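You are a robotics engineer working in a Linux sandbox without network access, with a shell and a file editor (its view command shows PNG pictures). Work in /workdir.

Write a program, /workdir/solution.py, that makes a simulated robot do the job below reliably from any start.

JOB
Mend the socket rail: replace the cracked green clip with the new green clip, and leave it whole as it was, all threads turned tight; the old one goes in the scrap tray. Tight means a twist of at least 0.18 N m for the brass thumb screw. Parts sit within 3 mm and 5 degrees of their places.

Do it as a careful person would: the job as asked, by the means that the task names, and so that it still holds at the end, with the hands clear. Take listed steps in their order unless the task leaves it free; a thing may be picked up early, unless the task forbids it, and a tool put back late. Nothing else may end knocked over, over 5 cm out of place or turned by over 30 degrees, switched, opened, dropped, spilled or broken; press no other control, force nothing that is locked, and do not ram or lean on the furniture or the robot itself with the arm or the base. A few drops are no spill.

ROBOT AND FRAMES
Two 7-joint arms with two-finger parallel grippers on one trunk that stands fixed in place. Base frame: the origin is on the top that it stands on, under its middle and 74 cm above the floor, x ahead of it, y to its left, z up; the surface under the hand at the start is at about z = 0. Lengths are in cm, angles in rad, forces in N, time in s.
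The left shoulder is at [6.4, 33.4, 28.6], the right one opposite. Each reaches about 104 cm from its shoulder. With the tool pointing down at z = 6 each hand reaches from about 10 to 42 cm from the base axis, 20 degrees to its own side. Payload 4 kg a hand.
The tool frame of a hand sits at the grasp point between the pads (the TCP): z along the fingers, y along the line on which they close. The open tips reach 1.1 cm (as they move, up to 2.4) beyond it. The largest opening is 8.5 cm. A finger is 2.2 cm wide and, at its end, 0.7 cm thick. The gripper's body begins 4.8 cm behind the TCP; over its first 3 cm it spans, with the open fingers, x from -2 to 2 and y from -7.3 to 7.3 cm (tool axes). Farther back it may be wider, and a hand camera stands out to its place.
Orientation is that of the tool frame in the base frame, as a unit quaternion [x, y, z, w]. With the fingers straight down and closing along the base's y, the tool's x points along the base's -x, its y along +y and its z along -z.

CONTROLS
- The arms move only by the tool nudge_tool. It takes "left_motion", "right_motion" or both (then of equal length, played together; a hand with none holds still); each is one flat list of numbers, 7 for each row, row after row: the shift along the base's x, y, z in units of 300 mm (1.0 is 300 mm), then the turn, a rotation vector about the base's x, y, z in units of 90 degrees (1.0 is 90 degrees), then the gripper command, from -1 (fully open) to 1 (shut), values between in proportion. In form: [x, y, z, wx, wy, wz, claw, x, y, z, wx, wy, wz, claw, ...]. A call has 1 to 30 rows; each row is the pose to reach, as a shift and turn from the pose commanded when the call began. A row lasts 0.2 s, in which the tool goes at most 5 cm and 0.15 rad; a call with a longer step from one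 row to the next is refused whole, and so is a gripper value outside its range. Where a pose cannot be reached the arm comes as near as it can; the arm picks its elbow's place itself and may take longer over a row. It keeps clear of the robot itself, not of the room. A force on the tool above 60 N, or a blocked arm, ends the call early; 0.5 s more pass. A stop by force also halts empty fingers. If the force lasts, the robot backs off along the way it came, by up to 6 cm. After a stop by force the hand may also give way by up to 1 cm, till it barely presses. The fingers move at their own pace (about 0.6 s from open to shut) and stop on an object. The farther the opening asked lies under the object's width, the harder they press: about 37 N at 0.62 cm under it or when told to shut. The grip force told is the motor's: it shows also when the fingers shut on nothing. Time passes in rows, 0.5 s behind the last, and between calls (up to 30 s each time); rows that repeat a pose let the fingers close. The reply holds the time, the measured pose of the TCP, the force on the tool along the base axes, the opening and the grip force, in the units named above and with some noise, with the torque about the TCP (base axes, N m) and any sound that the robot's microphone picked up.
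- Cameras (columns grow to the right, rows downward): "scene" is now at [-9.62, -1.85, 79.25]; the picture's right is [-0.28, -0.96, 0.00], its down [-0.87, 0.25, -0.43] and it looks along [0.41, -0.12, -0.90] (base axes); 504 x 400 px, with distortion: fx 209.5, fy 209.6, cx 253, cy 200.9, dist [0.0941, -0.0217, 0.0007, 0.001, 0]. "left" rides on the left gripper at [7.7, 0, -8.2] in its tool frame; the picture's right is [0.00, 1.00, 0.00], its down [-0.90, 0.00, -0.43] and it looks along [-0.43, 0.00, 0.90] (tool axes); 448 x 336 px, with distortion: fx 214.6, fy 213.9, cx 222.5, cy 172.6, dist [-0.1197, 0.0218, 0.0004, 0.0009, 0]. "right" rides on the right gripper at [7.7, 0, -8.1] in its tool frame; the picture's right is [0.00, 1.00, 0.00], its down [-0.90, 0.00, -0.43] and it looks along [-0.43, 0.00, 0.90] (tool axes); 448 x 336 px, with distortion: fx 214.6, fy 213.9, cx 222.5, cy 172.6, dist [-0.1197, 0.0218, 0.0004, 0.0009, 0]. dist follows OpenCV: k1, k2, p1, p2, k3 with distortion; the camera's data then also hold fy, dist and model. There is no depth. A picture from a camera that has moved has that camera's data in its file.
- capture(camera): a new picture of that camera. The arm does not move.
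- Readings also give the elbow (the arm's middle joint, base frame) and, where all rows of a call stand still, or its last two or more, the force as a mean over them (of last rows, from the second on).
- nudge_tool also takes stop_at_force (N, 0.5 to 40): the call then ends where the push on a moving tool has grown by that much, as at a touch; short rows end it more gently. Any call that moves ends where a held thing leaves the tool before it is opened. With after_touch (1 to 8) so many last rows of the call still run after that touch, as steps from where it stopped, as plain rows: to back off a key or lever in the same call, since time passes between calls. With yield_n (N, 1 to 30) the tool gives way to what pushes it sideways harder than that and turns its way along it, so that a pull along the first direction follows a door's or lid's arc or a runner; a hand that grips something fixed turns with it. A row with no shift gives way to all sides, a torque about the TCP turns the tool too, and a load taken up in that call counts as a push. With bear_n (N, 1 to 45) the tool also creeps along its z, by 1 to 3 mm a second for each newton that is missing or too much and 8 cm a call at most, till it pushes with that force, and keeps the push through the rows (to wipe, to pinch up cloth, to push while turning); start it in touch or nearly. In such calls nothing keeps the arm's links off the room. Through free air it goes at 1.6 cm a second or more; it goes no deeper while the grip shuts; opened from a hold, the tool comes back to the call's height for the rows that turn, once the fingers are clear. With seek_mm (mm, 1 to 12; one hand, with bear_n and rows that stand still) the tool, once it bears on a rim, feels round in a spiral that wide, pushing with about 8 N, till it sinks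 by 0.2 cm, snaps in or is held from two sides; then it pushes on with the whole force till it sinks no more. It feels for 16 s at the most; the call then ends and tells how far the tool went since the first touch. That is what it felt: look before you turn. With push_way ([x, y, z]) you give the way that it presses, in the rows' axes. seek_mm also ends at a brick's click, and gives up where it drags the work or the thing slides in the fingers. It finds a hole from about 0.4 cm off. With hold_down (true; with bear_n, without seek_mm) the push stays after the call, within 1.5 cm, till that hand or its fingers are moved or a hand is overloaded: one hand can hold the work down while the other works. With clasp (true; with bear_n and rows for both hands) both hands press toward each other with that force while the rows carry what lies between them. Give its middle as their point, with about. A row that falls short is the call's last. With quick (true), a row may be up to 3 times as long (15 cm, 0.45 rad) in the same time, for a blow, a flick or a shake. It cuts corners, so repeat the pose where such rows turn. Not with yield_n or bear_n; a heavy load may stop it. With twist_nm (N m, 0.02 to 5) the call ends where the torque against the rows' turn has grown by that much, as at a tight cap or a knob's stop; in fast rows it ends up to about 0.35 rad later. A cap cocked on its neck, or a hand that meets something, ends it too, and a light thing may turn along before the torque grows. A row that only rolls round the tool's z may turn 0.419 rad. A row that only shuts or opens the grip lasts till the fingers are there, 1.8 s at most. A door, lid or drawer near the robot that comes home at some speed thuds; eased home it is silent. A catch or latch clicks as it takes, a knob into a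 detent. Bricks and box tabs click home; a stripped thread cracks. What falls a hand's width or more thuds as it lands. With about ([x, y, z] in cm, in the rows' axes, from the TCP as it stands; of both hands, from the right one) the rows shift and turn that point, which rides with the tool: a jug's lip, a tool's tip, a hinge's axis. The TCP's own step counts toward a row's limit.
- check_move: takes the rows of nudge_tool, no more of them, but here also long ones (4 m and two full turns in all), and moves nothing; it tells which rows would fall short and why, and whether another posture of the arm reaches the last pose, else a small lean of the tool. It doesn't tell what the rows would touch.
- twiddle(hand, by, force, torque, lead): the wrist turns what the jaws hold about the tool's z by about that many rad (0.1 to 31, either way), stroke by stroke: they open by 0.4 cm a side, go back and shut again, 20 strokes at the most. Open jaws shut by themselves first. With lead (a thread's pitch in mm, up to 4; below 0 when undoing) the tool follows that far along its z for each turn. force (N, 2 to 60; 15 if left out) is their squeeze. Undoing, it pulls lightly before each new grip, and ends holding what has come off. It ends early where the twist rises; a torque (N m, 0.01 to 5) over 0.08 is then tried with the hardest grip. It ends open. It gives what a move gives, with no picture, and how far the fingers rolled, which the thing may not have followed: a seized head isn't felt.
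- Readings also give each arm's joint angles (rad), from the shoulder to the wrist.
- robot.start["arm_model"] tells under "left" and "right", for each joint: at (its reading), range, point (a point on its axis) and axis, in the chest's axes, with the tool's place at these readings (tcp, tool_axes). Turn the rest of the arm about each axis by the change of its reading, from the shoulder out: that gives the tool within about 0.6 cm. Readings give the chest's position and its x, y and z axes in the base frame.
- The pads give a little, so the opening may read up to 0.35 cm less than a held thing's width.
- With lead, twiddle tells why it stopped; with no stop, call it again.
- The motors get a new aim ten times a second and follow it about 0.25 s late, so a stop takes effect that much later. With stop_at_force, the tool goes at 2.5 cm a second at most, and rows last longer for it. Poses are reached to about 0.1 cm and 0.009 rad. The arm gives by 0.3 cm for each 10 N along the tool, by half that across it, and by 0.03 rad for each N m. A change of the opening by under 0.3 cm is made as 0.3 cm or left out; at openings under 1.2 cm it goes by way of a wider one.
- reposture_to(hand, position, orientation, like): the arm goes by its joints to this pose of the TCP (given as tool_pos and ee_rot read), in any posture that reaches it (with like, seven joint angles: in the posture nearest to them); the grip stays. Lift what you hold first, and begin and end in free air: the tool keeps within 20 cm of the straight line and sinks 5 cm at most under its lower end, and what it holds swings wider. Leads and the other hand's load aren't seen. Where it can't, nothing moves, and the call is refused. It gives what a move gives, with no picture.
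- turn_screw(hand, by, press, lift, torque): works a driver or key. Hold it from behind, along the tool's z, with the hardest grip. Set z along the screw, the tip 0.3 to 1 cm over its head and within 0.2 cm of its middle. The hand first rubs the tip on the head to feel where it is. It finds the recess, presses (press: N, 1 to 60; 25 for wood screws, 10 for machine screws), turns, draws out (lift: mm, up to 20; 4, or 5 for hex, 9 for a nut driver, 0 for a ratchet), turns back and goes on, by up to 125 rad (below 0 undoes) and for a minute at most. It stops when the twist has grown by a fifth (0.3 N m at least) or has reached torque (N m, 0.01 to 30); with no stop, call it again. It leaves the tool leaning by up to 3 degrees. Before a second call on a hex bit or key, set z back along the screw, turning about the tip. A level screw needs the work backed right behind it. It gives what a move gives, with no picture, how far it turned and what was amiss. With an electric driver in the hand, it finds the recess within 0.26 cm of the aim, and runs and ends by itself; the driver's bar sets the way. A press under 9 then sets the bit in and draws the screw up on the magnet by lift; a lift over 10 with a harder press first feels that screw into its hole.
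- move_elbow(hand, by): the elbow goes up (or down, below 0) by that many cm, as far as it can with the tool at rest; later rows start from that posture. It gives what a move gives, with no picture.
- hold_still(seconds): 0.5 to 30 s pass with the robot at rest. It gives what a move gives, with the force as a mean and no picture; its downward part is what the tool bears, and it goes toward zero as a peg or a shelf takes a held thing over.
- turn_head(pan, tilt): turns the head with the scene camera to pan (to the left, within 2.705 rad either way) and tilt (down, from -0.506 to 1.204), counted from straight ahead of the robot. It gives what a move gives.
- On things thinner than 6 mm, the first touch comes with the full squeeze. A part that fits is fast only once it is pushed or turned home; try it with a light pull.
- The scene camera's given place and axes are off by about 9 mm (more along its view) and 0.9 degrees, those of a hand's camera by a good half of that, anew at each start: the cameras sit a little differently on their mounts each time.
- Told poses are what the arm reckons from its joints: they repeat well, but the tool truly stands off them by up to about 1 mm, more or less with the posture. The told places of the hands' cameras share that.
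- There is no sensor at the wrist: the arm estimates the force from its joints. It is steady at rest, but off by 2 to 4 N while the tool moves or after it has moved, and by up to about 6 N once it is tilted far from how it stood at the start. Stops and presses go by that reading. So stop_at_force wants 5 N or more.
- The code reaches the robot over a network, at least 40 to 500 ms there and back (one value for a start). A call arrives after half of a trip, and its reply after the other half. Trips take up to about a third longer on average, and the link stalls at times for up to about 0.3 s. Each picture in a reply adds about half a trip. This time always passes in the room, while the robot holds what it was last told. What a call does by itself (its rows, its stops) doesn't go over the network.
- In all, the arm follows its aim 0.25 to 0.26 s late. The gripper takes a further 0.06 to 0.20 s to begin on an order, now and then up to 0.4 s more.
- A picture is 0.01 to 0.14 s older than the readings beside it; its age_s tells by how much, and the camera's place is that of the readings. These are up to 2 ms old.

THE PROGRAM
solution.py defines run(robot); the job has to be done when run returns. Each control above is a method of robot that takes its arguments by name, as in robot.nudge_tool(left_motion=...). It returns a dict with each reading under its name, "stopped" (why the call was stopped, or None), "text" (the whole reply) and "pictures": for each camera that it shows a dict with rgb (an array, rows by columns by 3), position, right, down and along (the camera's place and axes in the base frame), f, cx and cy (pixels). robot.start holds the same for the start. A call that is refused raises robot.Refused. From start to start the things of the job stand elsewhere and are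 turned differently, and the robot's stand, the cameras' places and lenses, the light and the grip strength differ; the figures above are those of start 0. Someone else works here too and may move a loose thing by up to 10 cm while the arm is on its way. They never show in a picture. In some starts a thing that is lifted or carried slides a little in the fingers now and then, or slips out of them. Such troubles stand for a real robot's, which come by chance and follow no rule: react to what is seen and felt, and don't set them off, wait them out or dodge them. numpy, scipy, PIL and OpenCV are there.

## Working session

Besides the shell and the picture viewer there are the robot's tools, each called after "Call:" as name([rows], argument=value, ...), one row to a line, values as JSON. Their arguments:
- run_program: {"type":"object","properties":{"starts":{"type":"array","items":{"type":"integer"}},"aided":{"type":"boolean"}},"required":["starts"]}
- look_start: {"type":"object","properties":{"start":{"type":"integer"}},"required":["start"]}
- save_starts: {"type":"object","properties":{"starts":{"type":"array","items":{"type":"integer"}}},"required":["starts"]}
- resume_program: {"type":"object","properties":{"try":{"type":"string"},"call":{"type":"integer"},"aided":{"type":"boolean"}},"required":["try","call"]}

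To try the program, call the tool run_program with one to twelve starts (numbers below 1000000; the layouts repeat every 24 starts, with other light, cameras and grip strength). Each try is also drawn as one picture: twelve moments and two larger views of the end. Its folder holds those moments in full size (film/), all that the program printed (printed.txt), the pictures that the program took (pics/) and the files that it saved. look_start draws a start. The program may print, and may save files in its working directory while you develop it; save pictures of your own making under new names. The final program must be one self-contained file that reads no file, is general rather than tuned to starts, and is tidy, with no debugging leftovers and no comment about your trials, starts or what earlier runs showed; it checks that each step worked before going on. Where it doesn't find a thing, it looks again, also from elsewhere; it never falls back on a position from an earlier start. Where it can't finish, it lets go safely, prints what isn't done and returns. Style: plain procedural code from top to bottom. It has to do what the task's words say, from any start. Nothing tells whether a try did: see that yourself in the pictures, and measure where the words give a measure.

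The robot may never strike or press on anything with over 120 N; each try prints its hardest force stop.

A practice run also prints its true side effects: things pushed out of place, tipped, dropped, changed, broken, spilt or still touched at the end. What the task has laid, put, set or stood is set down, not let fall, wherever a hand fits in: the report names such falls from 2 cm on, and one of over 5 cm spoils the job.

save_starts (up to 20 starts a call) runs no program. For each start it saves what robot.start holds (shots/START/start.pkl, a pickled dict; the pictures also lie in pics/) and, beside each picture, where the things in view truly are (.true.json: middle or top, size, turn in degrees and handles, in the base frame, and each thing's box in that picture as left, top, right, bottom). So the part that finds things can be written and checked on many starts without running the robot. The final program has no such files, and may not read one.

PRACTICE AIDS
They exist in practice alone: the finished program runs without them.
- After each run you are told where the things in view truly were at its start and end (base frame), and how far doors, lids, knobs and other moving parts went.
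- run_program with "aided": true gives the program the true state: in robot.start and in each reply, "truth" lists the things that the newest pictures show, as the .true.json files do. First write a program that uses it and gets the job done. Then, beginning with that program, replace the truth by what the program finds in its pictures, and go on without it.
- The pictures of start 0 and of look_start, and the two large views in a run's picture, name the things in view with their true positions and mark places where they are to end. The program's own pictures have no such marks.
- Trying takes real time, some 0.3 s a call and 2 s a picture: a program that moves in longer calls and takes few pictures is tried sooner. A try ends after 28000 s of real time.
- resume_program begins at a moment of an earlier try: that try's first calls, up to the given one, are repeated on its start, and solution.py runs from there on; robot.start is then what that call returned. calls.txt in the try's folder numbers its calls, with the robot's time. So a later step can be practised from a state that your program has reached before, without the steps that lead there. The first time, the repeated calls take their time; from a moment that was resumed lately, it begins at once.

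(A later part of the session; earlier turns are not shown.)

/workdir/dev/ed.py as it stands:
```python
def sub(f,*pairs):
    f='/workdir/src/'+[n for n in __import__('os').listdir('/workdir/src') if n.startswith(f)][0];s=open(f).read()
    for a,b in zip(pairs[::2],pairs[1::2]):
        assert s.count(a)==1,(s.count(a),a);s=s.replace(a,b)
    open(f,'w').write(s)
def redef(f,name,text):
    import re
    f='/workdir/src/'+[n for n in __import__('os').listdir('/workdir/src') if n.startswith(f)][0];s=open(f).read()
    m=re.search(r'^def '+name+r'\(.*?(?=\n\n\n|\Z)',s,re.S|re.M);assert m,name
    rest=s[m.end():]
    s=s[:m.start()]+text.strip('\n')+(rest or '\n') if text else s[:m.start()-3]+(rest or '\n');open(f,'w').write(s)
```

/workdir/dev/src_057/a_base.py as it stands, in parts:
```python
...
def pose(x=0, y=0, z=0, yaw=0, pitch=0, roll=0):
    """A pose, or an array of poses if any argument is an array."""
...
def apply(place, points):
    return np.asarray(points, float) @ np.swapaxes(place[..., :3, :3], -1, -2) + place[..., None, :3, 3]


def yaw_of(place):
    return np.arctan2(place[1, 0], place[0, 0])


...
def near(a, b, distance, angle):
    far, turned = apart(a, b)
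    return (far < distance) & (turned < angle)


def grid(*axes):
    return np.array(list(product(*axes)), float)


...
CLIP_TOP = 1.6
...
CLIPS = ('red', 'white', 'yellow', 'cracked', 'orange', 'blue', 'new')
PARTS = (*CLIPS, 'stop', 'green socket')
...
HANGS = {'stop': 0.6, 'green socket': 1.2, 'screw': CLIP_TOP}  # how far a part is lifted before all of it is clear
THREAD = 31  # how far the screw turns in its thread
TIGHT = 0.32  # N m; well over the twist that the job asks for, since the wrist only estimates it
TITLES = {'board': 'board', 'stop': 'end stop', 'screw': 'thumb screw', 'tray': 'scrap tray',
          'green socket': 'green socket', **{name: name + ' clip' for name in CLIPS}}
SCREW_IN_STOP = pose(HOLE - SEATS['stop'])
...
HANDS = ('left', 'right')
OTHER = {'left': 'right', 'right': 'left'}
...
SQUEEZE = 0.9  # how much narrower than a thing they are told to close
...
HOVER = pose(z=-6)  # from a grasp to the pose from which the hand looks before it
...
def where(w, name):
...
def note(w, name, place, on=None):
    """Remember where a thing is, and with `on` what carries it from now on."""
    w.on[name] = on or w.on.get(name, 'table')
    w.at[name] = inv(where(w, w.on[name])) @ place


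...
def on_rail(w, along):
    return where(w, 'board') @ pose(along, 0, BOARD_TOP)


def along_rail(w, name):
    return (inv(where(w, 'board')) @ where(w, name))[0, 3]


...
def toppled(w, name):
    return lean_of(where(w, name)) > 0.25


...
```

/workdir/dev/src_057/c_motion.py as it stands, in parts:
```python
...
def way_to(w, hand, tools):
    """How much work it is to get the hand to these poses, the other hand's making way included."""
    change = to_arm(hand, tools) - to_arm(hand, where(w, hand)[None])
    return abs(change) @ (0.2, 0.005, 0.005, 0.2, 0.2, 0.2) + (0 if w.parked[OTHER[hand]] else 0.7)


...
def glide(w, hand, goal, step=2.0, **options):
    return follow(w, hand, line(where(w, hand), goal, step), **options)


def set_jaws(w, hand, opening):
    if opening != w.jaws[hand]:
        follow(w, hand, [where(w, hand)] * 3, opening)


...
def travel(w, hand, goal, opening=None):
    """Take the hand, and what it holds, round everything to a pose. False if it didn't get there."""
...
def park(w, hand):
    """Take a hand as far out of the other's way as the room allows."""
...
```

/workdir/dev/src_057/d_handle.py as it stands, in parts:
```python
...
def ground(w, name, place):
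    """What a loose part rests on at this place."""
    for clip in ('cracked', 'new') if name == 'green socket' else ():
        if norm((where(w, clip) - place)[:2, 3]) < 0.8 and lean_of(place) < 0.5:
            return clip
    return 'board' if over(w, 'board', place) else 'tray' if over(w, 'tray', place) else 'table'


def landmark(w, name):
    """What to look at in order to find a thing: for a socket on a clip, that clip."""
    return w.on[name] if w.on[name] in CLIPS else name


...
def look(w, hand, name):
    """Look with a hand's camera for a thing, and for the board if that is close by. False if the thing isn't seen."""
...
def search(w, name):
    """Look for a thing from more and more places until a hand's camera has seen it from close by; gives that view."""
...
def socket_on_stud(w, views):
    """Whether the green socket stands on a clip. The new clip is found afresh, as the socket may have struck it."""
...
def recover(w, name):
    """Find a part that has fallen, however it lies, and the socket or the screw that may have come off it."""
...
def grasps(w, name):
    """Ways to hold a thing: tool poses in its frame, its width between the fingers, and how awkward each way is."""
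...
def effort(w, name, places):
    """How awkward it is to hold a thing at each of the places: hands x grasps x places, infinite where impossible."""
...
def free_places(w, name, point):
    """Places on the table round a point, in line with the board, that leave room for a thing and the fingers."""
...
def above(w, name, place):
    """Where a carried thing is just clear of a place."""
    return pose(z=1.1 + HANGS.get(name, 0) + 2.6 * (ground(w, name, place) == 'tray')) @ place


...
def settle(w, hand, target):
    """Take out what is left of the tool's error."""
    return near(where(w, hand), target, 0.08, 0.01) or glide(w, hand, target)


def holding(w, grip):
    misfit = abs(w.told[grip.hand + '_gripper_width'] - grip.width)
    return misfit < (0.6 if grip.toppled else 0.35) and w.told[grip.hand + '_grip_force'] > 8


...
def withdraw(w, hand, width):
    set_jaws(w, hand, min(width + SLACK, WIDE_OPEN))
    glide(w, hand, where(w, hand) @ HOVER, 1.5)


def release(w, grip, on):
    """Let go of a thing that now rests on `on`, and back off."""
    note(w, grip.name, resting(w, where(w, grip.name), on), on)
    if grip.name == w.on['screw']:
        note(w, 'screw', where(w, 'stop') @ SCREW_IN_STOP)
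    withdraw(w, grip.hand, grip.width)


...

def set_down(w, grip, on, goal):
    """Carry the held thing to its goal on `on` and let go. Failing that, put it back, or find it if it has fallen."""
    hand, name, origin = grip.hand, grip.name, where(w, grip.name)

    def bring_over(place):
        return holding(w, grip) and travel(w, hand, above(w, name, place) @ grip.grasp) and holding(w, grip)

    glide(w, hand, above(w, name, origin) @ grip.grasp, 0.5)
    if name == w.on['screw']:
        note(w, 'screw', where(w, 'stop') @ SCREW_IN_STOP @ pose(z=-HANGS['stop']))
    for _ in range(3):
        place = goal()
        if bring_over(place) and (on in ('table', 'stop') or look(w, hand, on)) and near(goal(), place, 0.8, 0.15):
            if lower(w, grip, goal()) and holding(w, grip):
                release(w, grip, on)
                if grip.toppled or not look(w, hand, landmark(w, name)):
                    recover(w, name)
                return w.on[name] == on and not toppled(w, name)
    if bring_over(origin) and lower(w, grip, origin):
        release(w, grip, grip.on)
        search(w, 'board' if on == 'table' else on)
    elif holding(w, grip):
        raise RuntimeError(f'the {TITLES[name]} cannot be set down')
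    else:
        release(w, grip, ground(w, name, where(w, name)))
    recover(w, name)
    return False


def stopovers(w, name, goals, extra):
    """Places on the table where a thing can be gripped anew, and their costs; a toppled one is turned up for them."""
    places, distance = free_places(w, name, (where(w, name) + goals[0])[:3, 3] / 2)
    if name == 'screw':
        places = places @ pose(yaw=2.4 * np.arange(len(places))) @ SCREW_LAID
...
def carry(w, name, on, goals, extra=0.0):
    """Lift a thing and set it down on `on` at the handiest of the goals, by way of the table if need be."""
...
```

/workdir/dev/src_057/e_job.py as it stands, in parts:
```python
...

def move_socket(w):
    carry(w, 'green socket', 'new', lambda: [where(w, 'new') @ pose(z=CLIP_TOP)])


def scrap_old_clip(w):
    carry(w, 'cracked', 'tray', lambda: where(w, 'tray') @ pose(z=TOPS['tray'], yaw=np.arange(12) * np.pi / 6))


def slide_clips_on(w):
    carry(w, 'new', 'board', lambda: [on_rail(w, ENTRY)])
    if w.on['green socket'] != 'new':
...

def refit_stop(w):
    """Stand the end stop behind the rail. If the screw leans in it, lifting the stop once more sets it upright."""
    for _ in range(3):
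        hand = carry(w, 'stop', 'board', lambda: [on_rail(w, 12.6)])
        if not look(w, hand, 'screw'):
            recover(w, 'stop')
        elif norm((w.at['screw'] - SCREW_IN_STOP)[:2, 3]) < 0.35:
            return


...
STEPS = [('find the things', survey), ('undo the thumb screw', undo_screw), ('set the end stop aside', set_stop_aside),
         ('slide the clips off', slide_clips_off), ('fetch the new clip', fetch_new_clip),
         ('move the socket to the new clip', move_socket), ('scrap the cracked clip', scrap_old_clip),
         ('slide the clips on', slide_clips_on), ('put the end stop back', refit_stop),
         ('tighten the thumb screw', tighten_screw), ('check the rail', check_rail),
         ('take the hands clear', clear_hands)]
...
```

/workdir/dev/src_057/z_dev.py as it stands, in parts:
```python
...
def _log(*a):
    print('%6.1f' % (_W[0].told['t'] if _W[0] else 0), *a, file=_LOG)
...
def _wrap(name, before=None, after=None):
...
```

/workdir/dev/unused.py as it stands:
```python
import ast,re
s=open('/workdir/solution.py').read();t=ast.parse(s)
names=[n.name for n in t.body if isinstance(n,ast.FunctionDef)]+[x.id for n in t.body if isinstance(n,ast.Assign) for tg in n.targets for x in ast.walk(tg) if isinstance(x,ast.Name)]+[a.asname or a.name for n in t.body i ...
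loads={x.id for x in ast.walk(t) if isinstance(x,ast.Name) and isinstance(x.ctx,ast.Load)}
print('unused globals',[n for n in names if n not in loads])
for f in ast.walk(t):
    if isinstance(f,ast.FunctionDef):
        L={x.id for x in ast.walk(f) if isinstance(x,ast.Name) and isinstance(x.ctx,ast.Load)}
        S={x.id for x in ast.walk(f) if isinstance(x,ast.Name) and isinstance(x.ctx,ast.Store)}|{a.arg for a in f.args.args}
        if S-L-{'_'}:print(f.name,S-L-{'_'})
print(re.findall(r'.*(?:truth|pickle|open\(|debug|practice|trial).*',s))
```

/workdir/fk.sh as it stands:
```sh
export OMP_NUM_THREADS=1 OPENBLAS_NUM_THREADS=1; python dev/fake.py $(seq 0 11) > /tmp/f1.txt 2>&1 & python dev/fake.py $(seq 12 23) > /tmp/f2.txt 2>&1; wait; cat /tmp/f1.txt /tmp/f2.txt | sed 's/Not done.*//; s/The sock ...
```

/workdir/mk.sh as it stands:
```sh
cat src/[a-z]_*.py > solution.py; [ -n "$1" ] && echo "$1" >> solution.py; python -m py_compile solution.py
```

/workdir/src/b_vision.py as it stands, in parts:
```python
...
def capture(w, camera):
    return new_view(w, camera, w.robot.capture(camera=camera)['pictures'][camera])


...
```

View /workdir/pics/a.png

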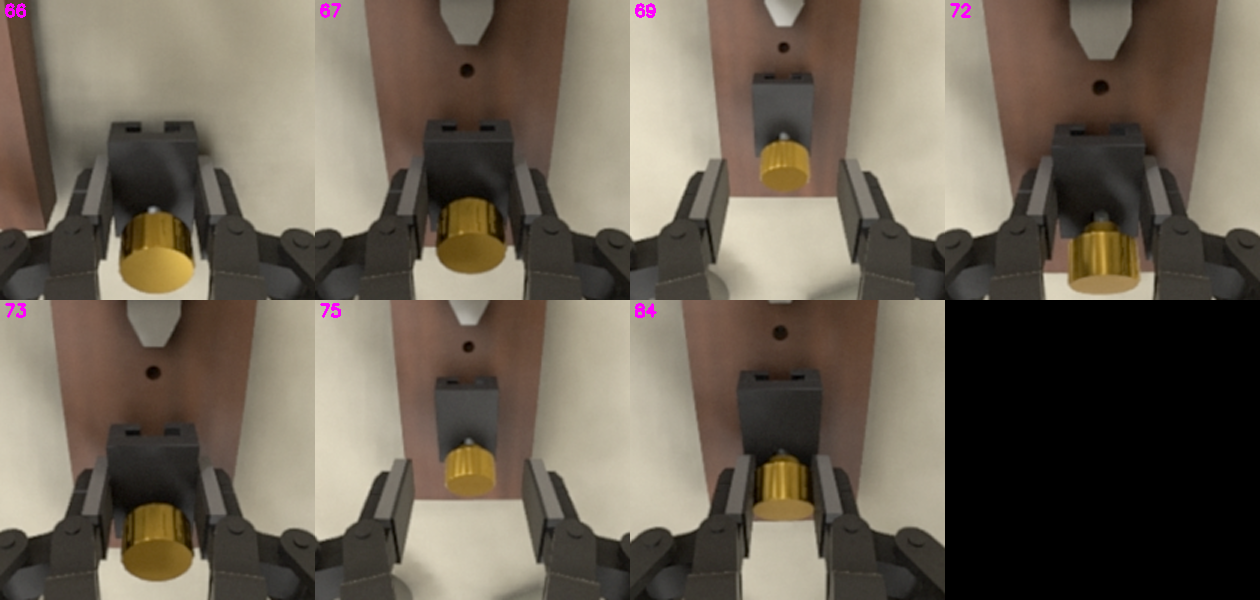

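```bash
cd /workdir; python - <<'E'
import sys; sys.path.insert(0,'dev')
from ed import *
sub('a','''THREAD = 31 ''','''SLIPS = {**dict.fromkeys((*PARTS, 'screw'), 1.1), 'green socket': 2.1}  # how far it can slide down in the fingers
THREAD = 31 ''')
sub('d','''pose(z=1.1 + HANGS.get(name, 0)''','''pose(z=SLIPS[name] + HANGS.get(name, 0)''')
redef('d','lower','''
def lower(w, grip, on, place):
    """Lower the held thing until it rests on `on`, feeling about for a stud or a hole. False if it stays high."""
    shifts, leeway = [(0, 0, 0)], SLIPS[grip.name] + 0.1
    if on in PARTS:
        shifts, leeway = sorted(grid(np.arange(-3, 4) * 0.26, (-0.27, 0, 0.27), [0]), key=norm), 0.8
    for shift in apply(pose(yaw=yaw_of(grip.grasp)), shifts):
        aim = place @ pose(*shift)
        settle(w, grip.hand, above(w, grip.name, aim) @ grip.grasp)
        glide(w, grip.hand, aim @ grip.grasp, 0.25, stop_at_force=7)
        if near(where(w, grip.name), aim, leeway, 0.05):
            return True
        glide(w, grip.hand, above(w, grip.name, aim) @ grip.grasp, 0.5)
    return False
''')
redef('d','set_down','''
def set_down(w, grip, on, goal):
    """Carry the held thing to its goal on `on` and let go. Failing that, put it back, or find it if it has fallen."""
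    hand, name, origin = grip.hand, grip.name, where(w, grip.name)

    def bring_over(place):
        return holding(w, grip) and travel(w, hand, above(w, name, place) @ grip.grasp) and holding(w, grip)

    glide(w, hand, above(w, name, origin) @ grip.grasp, 0.5)
    if name == w.on['screw']:
        note(w, 'screw', where(w, 'stop') @ SCREW_IN_STOP @ pose(z=-HANGS['stop']))
    for _ in range(3):
        place = goal()
        if bring_over(place) and (on in ('table', 'stop') or look(w, hand, on)) and near(goal(), place, 0.8, 0.15):
            if not (lower(w, grip, on, goal()) and holding(w, grip)):
                break
            release(w, grip, on)
            if grip.toppled or not look(w, hand, landmark(w, name)):
                recover(w, name)
            return w.on[name] == on and not toppled(w, name)
    below, refuges = grip.on, [origin]
    if below in CLIPS:  # a socket that has missed one stud may well miss the other
        below, refuges = 'table', pose(*free_places(w, name, place[:3, 3])[0][:8, :3, 3].T, yaw_of(where(w, name)))
    if any(bring_over(refuge) and lower(w, grip, below, refuge) for refuge in refuges):
        release(w, grip, below)
        search(w, 'board' if on == 'table' else on)
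    elif holding(w, grip):
        raise RuntimeError(f'the {TITLES[name]} cannot be set down')
    else:
        release(w, grip, ground(w, name, where(w, name)))
    recover(w, name)
    return False
''')
redef('e','move_socket','''
def move_socket(w):
    for _ in range(3):
        hand = carry(w, 'green socket', 'new', lambda: [where(w, 'new') @ pose(z=CLIP_TOP)])
        if not socket_on_stud(w, [capture(w, hand)]):
            recover(w, 'green socket')
        if w.on['green socket'] == 'new':
            return
    raise RuntimeError('the green socket does not stay on the new clip')
''')
redef('e','refit_stop','''
def right_screw(w, lean):
    """Push a screw that leans in the end stop upright, by closing the fingers over its tip. Gives the hand."""
    tip = where(w, 'stop') @ SCREW_IN_STOP @ pose(yaw=np.arctan2(lean[1], lean[0])) @ pose(-0.3)
    tools, widths, _ = grasps(w, 'screw')
    costs = effort(w, 'screw', [tip])[..., 0] + [way_to(w, hand, tip @ tools) for hand in HANDS]
    h, g = np.unravel_index(np.argmin(costs + 20 * abs(tools[:, 1, 1])), costs.shape)
    hand, tool = HANDS[h], tip @ tools[g]
    park(w, OTHER[hand])
    if travel(w, hand, tool @ HOVER, 7):
        if glide(w, hand, tool, 0.5, stop_at_force=9):
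            for opening in np.linspace(5, widths[g] - SQUEEZE, 4):
                set_jaws(w, hand, opening)
        withdraw(w, hand, w.told[hand + '_gripper_width'])
    return hand


def refit_stop(w):
    """Stand the end stop behind the rail, with the screw upright in it."""
    for _ in range(3):
        hand = carry(w, 'stop', 'board', lambda: [on_rail(w, 12.6)])
        for _ in range(3):
            if not (look(w, hand, 'stop') and look(w, hand, 'screw')):
                recover(w, 'stop')
                break
            lean = (w.at['screw'] - SCREW_IN_STOP)[:2, 3]
            if norm(lean) > 0.35:
                hand = right_screw(w, lean)
            elif near(where(w, 'stop'), on_rail(w, along_rail(w, 'stop')), 0.3, 0.08):
                return
''')
E
python - <<'E'
import re,glob,numpy as np
o=[]
for f in sorted(glob.glob('/workdir/runs/0[2-9]*/log.txt')):
    s=open(f).read()
    for m in re.finditer(r'see v\d+ . stop ok \S+ at \[(1[23].\d+), (\S+), 2.2\] y(\S+) .*\n(?:.*board ok.*\n)?.*see v\d+ . screw ok \S+ at \[(\S+), (\S+), 2.2\].* tilt (\d+)',s):
        a=[float(x) for x in m.groups()];o.append((a[5],a[3]-a[0]-1.1,a[4]-a[1]-1.1*np.radians(a[2])))
o=np.array(o);d=np.hypot(o[:,1],o[:,2]);print(len(o),np.sort(d[o[:,0]<5]).round(2)[-14:],np.median(o[o[:,0]<5],0));print(o[o[:,0]>=5].round(2).tolist())
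E
```

```text
47 [0.13 0.14 0.14 0.14 0.14 0.14 0.14 0.15 0.15 0.15 0.15 0.16 0.17 0.18] [0.         0.02       0.01883972]
[[20.0, -0.93, -0.2], [17.0, 0.55, -0.23], [20.0, 0.46, 0.12], [24.0, 0.6, 0.18], [27.0, 0.51, 0.1]]
```

```bash
cd /workdir; python - <<'E'
import sys; sys.path.insert(0,'dev')
from ed import *
sub('e','norm(lean) > 0.35','norm(lean) > 0.32',''' 0.3, 0.08):
                return
''',''' 0.35, 0.08):
                return
    raise RuntimeError('the end stop and its screw do not stand square behind the rail')
''')
import re,glob,numpy as np
o=[]
for f in sorted(glob.glob('/workdir/runs/0[2-9]*/log.txt')):
    s=open(f).read()
    for m in re.finditer(r'see v\d+ . stop ok \S+ at \[(1[23].\d+), (\S+), 2.2\] y(\S+) .*\n(?:.*board ok.*\n)?.*see v\d+ . screw (ok|MISS) \[([\d.]+)',s):
        o.append((float(m[2]),float(m[3]),float(m[5])))
o=abs(np.array(o));print(len(o),np.sort(o[:,0])[-5:],np.sort(o[:,1])[-5:],np.sort(o[:,2])[:6])
E
cat > dev/xlean.py <<'E'
# practice only: set the stop down tilted, and grip the socket too high, to exercise the recovery
_R=np.random.default_rng();TILT=[];SLID=[1.3]
_lower=lower
def lower(w,grip,on,place):
    if grip.name=='stop' and TILT:
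        a=TILT.pop();_log('MESSED tilt toward',round(np.degrees(a)));place=place@pose(z=.2,yaw=a,pitch=.1)@pose(yaw=-a)
    return _lower(w,grip,on,place)
_approach=approach
def approach(w,name,*a,**k):
    g=_approach(w,name,*a,**k)
    if g and name=='green socket' and SLID:
        glide(w,g.hand,pose(z=SLID[0])@where(w,g.hand));_log('MESSED socket slid')
    return g
_above=above
def above(w,name,place):
    if name=='green socket' and SLID and w.on[name] in HANDS: return pose(z=-SLID.pop())@_above(w,name,place)
    return _above(w,name,place)
_wrap('right_screw',lambda w,lean:_log('MESSED RIGHT',_r(lean),_T['brass thumb screw']['tilt'],_T['end stop']['tilt']))
_wrap('socket_on_stud',lambda *a:_SUP.clear(),lambda r,w,v:_log('MESSED onstud',r,_SUP[-1:]))
def _arm(w): TILT.append(_R.choice([0,np.pi])+_R.normal()*.3)
def _end(w): _log('MESSED END',_T['brass thumb screw']['tilt'],_T['end stop']['tilt'])
STEPS[8:9]=[('a',_arm),STEPS[8],('e',_end)]*4
E
bash fk.sh > /tmp/after3.txt; grep -c mended /tmp/f1.txt /tmp/f2.txt; head -3 /tmp/after3.txt | cut -c1-250
```

```text
51 [0.13 0.14 0.14 0.15 0.17] [1.  1.2 1.3 1.4 1.5] [0.7  0.75 0.77 0.77 0.82 0.83]
/tmp/f1.txt:12
/tmp/f2.txt:12
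0 	    [ -3. -18.] -61 scr:L0/0 sto:L0/0 (z4>15,9) blu:L0/0 ora:L0/0 cra:L0/0 new:L0/0 (z7>6,9) gre:L0/0 (z7>6,9) cra:R180/-34 (z6>35,11) new:L0/0 (z5>10,0) new:L0/0 ora:L0/0 blu:L0/0 sto:L0/0 (z4>13,0) scr:L0/0 sim 471 cpu 9
1 	    [  2. -15.] -12 scr:R60/0 sto:R180/0 (z4>18,-9) blu:R180/0 ora:R180/0 cra:R180/0 new:L0/0 (z5>6,9) gre:L0/11 (z7>6,9) cra:R0/0 (z6>33,-7) new:R0/0 (z5>10,-0) new:R0/0 ora:R0/0 blu:R0/0 sto:R0/0 (z4>13,-0) scr:R0/0 sim 469 cpu 7
2 	    [  7. -14.] -65 scr:R30/0 sto:R180/0 (z4>18,-9) blu:R180/0 ora:R180/9 cra:R180/17 new:L0/0 (z4>-0,-9) gre:L0/11 (z7>0,-9) cra:R0/0 (z6>31,-9) new:L0/9 (z5>10,0) new:L0/17 ora:L0/17 blu:R0/0 sto:R0/0 (z4>13,-0) scr:R0/0 sim 474 cpu 7
```

```bash
cd /workdir; bash mk.sh "$(cat dev/xlean.py)"
```

```text
(no output)
```

Call:
run_program(starts=[594,586,592,4], aided=true)

```text
start 594: the program ran to its end; ended at 1571 s after 717 calls; force stops 0; side effects: none; picture: runs/060_start594/film.png
truly, at the start (base frame, cm): socket rail board middle [25.6, 24.8, 1.9], turned -119.0 degrees; red clip middle [33.3, 38.9, 3.6], turned -119.0 degrees; red-banded socket middle [33.3, 38.9, 5.6], turned -119.0 degrees; white clip middle [31.5, 35.6, 3.6], turned -119.0 degrees; white-banded socket middle [31.5, 35.6, 5.6], turned -119.0 degrees; yellow clip middle [29.6, 32.3, 3.6], turned -119.0 degrees; yellow-banded socket middle [29.6, 32.3, 5.6], turned -119.0 degrees; green clip middle [21.9, 50.8, 1.4], turned -64.0 degrees; green-banded socket middle [27.8, 28.9, 5.6], turned -119.0 degrees; orange clip middle [26.0, 25.6, 3.6], turned -119.0 degrees; orange-banded socket middle [26.0, 25.6, 5.6], turned -119.0 degrees; blue clip middle [24.1, 22.3, 3.6], turned -119.0 degrees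; blue-banded socket middle [24.1, 22.3, 5.6], turned -119.0 degrees; end stop middle [22.0, 18.4, 3.0], turned -119.0 degrees; brass thumb screw middle [21.5, 17.4, 3.8], turned -119.0 degrees; cracked green clip middle [27.8, 28.9, 3.6], turned -119.0 degrees
truly, at the end (base frame, cm): socket rail board middle [25.4, 24.8, 1.9], turned -119.0 degrees; red clip middle [33.3, 38.9, 3.6], turned -119.0 degrees; red-banded socket middle [33.3, 38.9, 5.6], turned -119.0 degrees; white clip middle [31.4, 35.6, 3.6], turned -119.0 degrees; white-banded socket middle [31.4, 35.6, 5.6], turned -119.0 degrees; yellow clip middle [29.6, 32.2, 3.6], turned -119.0 degrees; yellow-banded socket middle [29.6, 32.2, 5.6], turned -119.0 degrees; green clip middle [27.7, 28.9, 3.6], turned -119.0 degrees; green-banded socket middle [27.7, 28.9, 5.6], turned 63.0 degrees; orange clip middle [25.8, 25.6, 3.6], turned -119.0 degrees; orange-banded socket middle [25.9, 25.6, 5.6], turned -119.0 degrees; blue clip middle [24.0, 22.3, 3.6], turned -119.0 degrees; blue-banded socket middle [24.0, 22.3, 5.6], turned -120.0 degrees; end stop middle [21.9, 18.4, 3.0], turned -118.0 degrees; brass thumb screw middle [21.3, 17.4, 3.8], turned 49.0 degrees; cracked green clip middle [15.4, -13.0, 1.8], turned 30.0 degrees
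The socket rail is mended.

start 586: the program ran to its end; ended at 1365 s after 650 calls; force stops 0; side effects: none; picture: runs/060_start586/film.png
truly, at the start (base frame, cm): socket rail board middle [30.8, -28.1, 1.9], turned -29.0 degrees; red clip middle [16.7, -20.3, 3.6], turned -29.0 degrees; red-banded socket middle [16.7, -20.3, 5.6], turned -29.0 degrees; white clip middle [20.1, -22.1, 3.6], turned -29.0 degrees; white-banded socket middle [20.1, -22.1, 5.6], turned -29.0 degrees; yellow clip middle [23.4, -24.0, 3.6], turned -29.0 degrees; yellow-banded socket middle [23.4, -24.0, 5.6], turned -29.0 degrees; green clip middle [1.9, -19.6, 1.4], turned -38.0 degrees; green-banded socket middle [26.7, -25.8, 5.6], turned -29.0 degrees; orange clip middle [30.1, -27.6, 3.6], turned -29.0 degrees; orange-banded socket middle [30.1, -27.6, 5.6], turned -29.0 degrees; blue clip middle [33.4, -29.5, 3.6], turned -29.0 degrees; blue-banded socket middle [33.4, -29.5, 5.6], turned -29.0 degrees; end stop middle [37.3, -31.6, 3.0], turned -29.0 degrees; brass thumb screw middle [38.3, -32.2, 3.8], turned -29.0 degrees; cracked green clip middle [26.7, -25.8, 3.6], turned -29.0 degrees
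truly, at the end (base frame, cm): socket rail board middle [30.8, -28.0, 1.9], turned -29.0 degrees; red clip middle [16.8, -20.2, 3.6], turned -29.0 degrees; red-banded socket middle [16.8, -20.2, 5.6], turned -29.0 degrees; white clip middle [20.1, -22.0, 3.6], turned -29.0 degrees; white-banded socket middle [20.1, -22.0, 5.6], turned -29.0 degrees; yellow clip middle [23.4, -23.9, 3.6], turned -29.0 degrees; yellow-banded socket middle [23.4, -23.9, 5.6], turned -29.0 degrees; green clip middle [26.8, -25.7, 3.6], turned -29.0 degrees; green-banded socket middle [26.8, -25.6, 5.6], turned 9.0 degrees; orange clip middle [30.1, -27.5, 3.6], turned -29.0 degrees; orange-banded socket middle [30.1, -27.5, 5.6], turned -29.0 degrees; blue-banded socket middle [33.4, -29.3, 5.6], turned -29.0 degrees; end stop middle [37.4, -31.6, 3.0], turned -31.0 degrees; brass thumb screw middle [38.3, -32.1, 3.8], turned 69.0 degrees; cracked green clip middle [48.1, -55.0, 1.8], turned 15.0 degrees; scrap tray top [48.4, -54.8, 0.4], turned -45.0 degrees
The socket rail is mended.

start 592: the program ran to its end; ended at 1574 s after 786 calls; force stops 0; side effects: none; picture: runs/060_start592/film.png
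truly, at the start (base frame, cm): socket rail board middle [42.0, 34.4, 1.9], turned -133.0 degrees; red clip middle [52.9, 46.2, 3.6], turned -133.0 degrees; red-banded socket middle [52.9, 46.2, 5.6], turned -133.0 degrees; white clip middle [50.3, 43.4, 3.6], turned -133.0 degrees; white-banded socket middle [50.3, 43.4, 5.6], turned -133.0 degrees; yellow clip middle [47.7, 40.6, 3.6], turned -133.0 degrees; yellow-banded socket middle [47.7, 40.6, 5.6], turned -133.0 degrees; green clip middle [33.6, 51.3, 1.4], turned -142.0 degrees; green-banded socket middle [45.1, 37.8, 5.6], turned -133.0 degrees; orange clip middle [42.5, 35.0, 3.6], turned -133.0 degrees; orange-banded socket middle [42.5, 35.0, 5.6], turned -133.0 degrees; blue clip middle [40.0, 32.2, 3.6], turned -133.0 degrees; blue-banded socket middle [40.0, 32.2, 5.6], turned -133.0 degrees; end stop middle [36.9, 28.9, 3.0], turned -133.0 degrees; brass thumb screw middle [36.2, 28.1, 3.8], turned -133.0 degrees; cracked green clip middle [45.1, 37.8, 3.6], turned -133.0 degrees
truly, at the end (base frame, cm): socket rail board middle [41.8, 34.5, 1.9], turned -133.0 degrees; red clip middle [52.9, 46.2, 3.6], turned -133.0 degrees; red-banded socket middle [52.9, 46.2, 5.6], turned -133.0 degrees; white clip middle [50.3, 43.4, 3.6], turned -133.0 degrees; white-banded socket middle [50.3, 43.4, 5.6], turned -133.0 degrees; yellow clip middle [47.6, 40.7, 3.6], turned -133.0 degrees; yellow-banded socket middle [47.6, 40.7, 5.6], turned -133.0 degrees; green clip middle [45.0, 37.9, 3.6], turned -133.0 degrees; green-banded socket middle [45.0, 37.9, 5.6], turned 10.0 degrees; orange clip middle [42.4, 35.2, 3.6], turned -133.0 degrees; orange-banded socket middle [42.4, 35.2, 5.6], turned -133.0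 degrees; blue clip middle [39.7, 32.4, 3.6], turned -133.0 degrees; blue-banded socket middle [39.8, 32.3, 5.6], turned -134.0 degrees; end stop middle [36.7, 29.1, 3.0], turned -133.0 degrees; brass thumb screw middle [36.0, 28.3, 3.8], turned -40.0 degrees; cracked green clip middle [17.7, 19.0, 1.8], turned -143.0 degrees
The socket rail is mended.

start 4: the program ran to its end; ended at 1352 s after 625 calls; force stops 0; side effects: none; picture: runs/060_start4/film.png
truly, at the start (base frame, cm): socket rail board middle [17.7, -19.3, 1.9], turned -44.0 degrees; red clip middle [6.2, -8.1, 3.6], turned -44.0 degrees; red-banded socket middle [6.2, -8.1, 5.6], turned -44.0 degrees; white clip middle [8.9, -10.7, 3.6], turned -44.0 degrees; white-banded socket middle [8.9, -10.7, 5.6], turned -44.0 degrees; yellow clip middle [11.6, -13.4, 3.6], turned -44.0 degrees; yellow-banded socket middle [11.6, -13.4, 5.6], turned -44.0 degrees; green clip middle [-2.1, -19.3, 1.4], turned 4.0 degrees; green-banded socket middle [14.4, -16.1, 5.6], turned -44.0 degrees; orange clip middle [17.1, -18.7, 3.6], turned -44.0 degrees; orange-banded socket middle [17.1, -18.7, 5.6], turned -44.0 degrees; blue clip middle [19.8, -21.4, 3.6], turned -44.0 degrees; blue-banded socket middle [19.8, -21.4, 5.6], turned -44.0 degrees; end stop middle [23.0, -24.5, 3.0], turned -44.0 degrees; brass thumb screw middle [23.8, -25.3, 3.8], turned -44.0 degrees; cracked green clip middle [14.4, -16.1, 3.6], turned -44.0 degrees
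truly, at the end (base frame, cm): socket rail board middle [17.8, -19.1, 1.9], turned -45.0 degrees; red clip middle [6.4, -7.9, 3.6], turned -44.0 degrees; red-banded socket middle [6.4, -7.9, 5.6], turned -44.0 degrees; white clip middle [9.1, -10.6, 3.6], turned -44.0 degrees; white-banded socket middle [9.1, -10.6, 5.6], turned -44.0 degrees; yellow clip middle [11.8, -13.2, 3.6], turned -44.0 degrees; yellow-banded socket middle [11.8, -13.2, 5.6], turned -44.0 degrees; green clip middle [14.6, -15.9, 3.6], turned -45.0 degrees; green-banded socket middle [14.6, -15.8, 5.6], turned 117.0 degrees; orange clip middle [17.3, -18.5, 3.6], turned -45.0 degrees; orange-banded socket middle [17.4, -18.5, 5.6], turned -44.0 degrees; blue clip middle [20.0, -21.2, 3.6], turned -45.0 degrees; blue-banded socket middle [20.0, -21.2, 5.6], turned -44.0 degrees; end stop middle [23.2, -24.3, 3.0], turned -44.0 degrees; brass thumb screw middle [23.8, -25.0, 3.8], turned 51.0 degrees; cracked green clip middle [48.1, -54.9, 1.8], turned 16.0 degrees
The socket rail is mended.
```

```bash
cd /workdir && cat src/[a-e]_*.py > solution.py && python -m py_compile solution.py; awk 'length>120' solution.py; python dev/unused.py; wc -l solution.py; grep -h MESSED runs/060_*/log.txt | head -80
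```

```text
unused globals []
[]
1493 solution.py
 397.7 MESSED socket slid
 555.1 MESSED onstud False [0.0]
 591.7 MESSED onstud True [1.0]
 767.1 MESSED tilt toward 161
 774.6 MESSED RIGHT [-0.58, 0.32] 22 5
 796.0 MESSED RIGHT [-0.68, 0.24] 17 0
 815.0 MESSED RIGHT [0.24, 0.5] 12 0
 857.0 MESSED END 0 0
 870.2 MESSED tilt toward 174
 877.7 MESSED RIGHT [-0.56, 0.37] 18 0
 899.1 MESSED RIGHT [-0.68, -0.34] 19 1
 921.6 MESSED RIGHT [0.24, -0.45] 12 0
 964.6 MESSED END 0 0
 978.0 MESSED tilt toward -27
 985.7 MESSED RIGHT [1.27, -0.48] 27 9
1007.7 MESSED RIGHT [1.28, -0.21] 27 9
1026.5 MESSED RIGHT [0.59, -0.51] 23 7
1072.4 MESSED END 0 0
1085.7 MESSED tilt toward 197
1093.2 MESSED RIGHT [-0.37, -0.5] 14 0
1113.0 MESSED END 0 0
 437.0 MESSED socket slid
 591.6 MESSED onstud False [0.0]
 619.1 MESSED onstud True [1.0]
 793.4 MESSED tilt toward 17
 800.9 MESSED RIGHT [1.15, 0.51] 25 7
 823.7 MESSED RIGHT [0.45, 0.37] 20 0
 842.5 MESSED RIGHT [0.68, -0.47] 19 0
 890.5 MESSED END 0 0
 903.5 MESSED tilt toward 188
 911.2 MESSED RIGHT [-0.49, -0.47] 19 1
 932.0 MESSED RIGHT [-0.51, 0.37] 19 0
 981.0 MESSED END 0 0
 993.9 MESSED tilt toward 5
1001.0 MESSED RIGHT [1.21, -0.07] 25 9
1024.9 MESSED RIGHT [0.72, 0.05] 17 0
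1043.4 MESSED RIGHT [0.58, -0.35] 19 0
1084.5 MESSED END 0 0
1097.5 MESSED tilt toward -2
1104.9 MESSED RIGHT [0.73, -0.04] 16 0
1126.1 MESSED RIGHT [-0.0, 0.51] 11 0
1147.8 MESSED END 0 0
 409.0 MESSED socket slid
 559.8 MESSED onstud False [0.39]
 593.3 MESSED onstud True [0.97]
 813.6 MESSED tilt toward 166
 820.9 MESSED RIGHT [-1.03, 0.17] 22 5
 842.2 MESSED RIGHT [0.1, -0.54] 11 0
 863.6 MESSED RIGHT [-0.81, -0.01] 16 0
 907.6 MESSED END 0 0
 920.4 MESSED tilt toward 10
 928.4 MESSED RIGHT [0.54, 0.38] 26 8
 949.1 MESSED RIGHT [0.76, 0.54] 26 8
 967.6 MESSED RIGHT [0.71, 0.5] 26 8
1068.8 MESSED END 0 0
1081.3 MESSED tilt toward 14
1089.1 MESSED RIGHT [0.58, 0.23] 23 6
1111.1 MESSED RIGHT [0.54, -0.34] 19 0
1132.5 MESSED RIGHT [0.72, -0.1] 17 0
1174.4 MESSED END 0 0
1187.0 MESSED tilt toward 24
1194.3 MESSED RIGHT [1.26, 0.51] 27 9
1280.3 MESSED RIGHT [0.3, -0.46] 15 0
1300.3 MESSED RIGHT [0.21, 0.47] 20 0
1320.9 MESSED RIGHT [0.46, -0.18] 17 0
1367.0 MESSED END 0 0
 487.3 MESSED socket slid
 663.0 MESSED onstud False [0.08]
 700.8 MESSED onstud True [0.84]
 868.2 MESSED tilt toward 12
 876.2 MESSED RIGHT [0.52, 0.28] 24 8
 900.6 MESSED RIGHT [0.36, -0.42] 19 0
 923.7 MESSED RIGHT [0.45, 0.38] 19 0
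 972.9 MESSED END 0 0
 987.2 MESSED tilt toward 190
 995.4 MESSED RIGHT [-1.03, 0.05] 22 5
1018.5 MESSED RIGHT [-0.7, -0.38] 18 0
1038.5 MESSED RIGHT [-0.62, -0.48] 18 0
1088.1 MESSED RIGHT [0.54, -0.04] 17 0
1111.3 MESSED END 5 0
```

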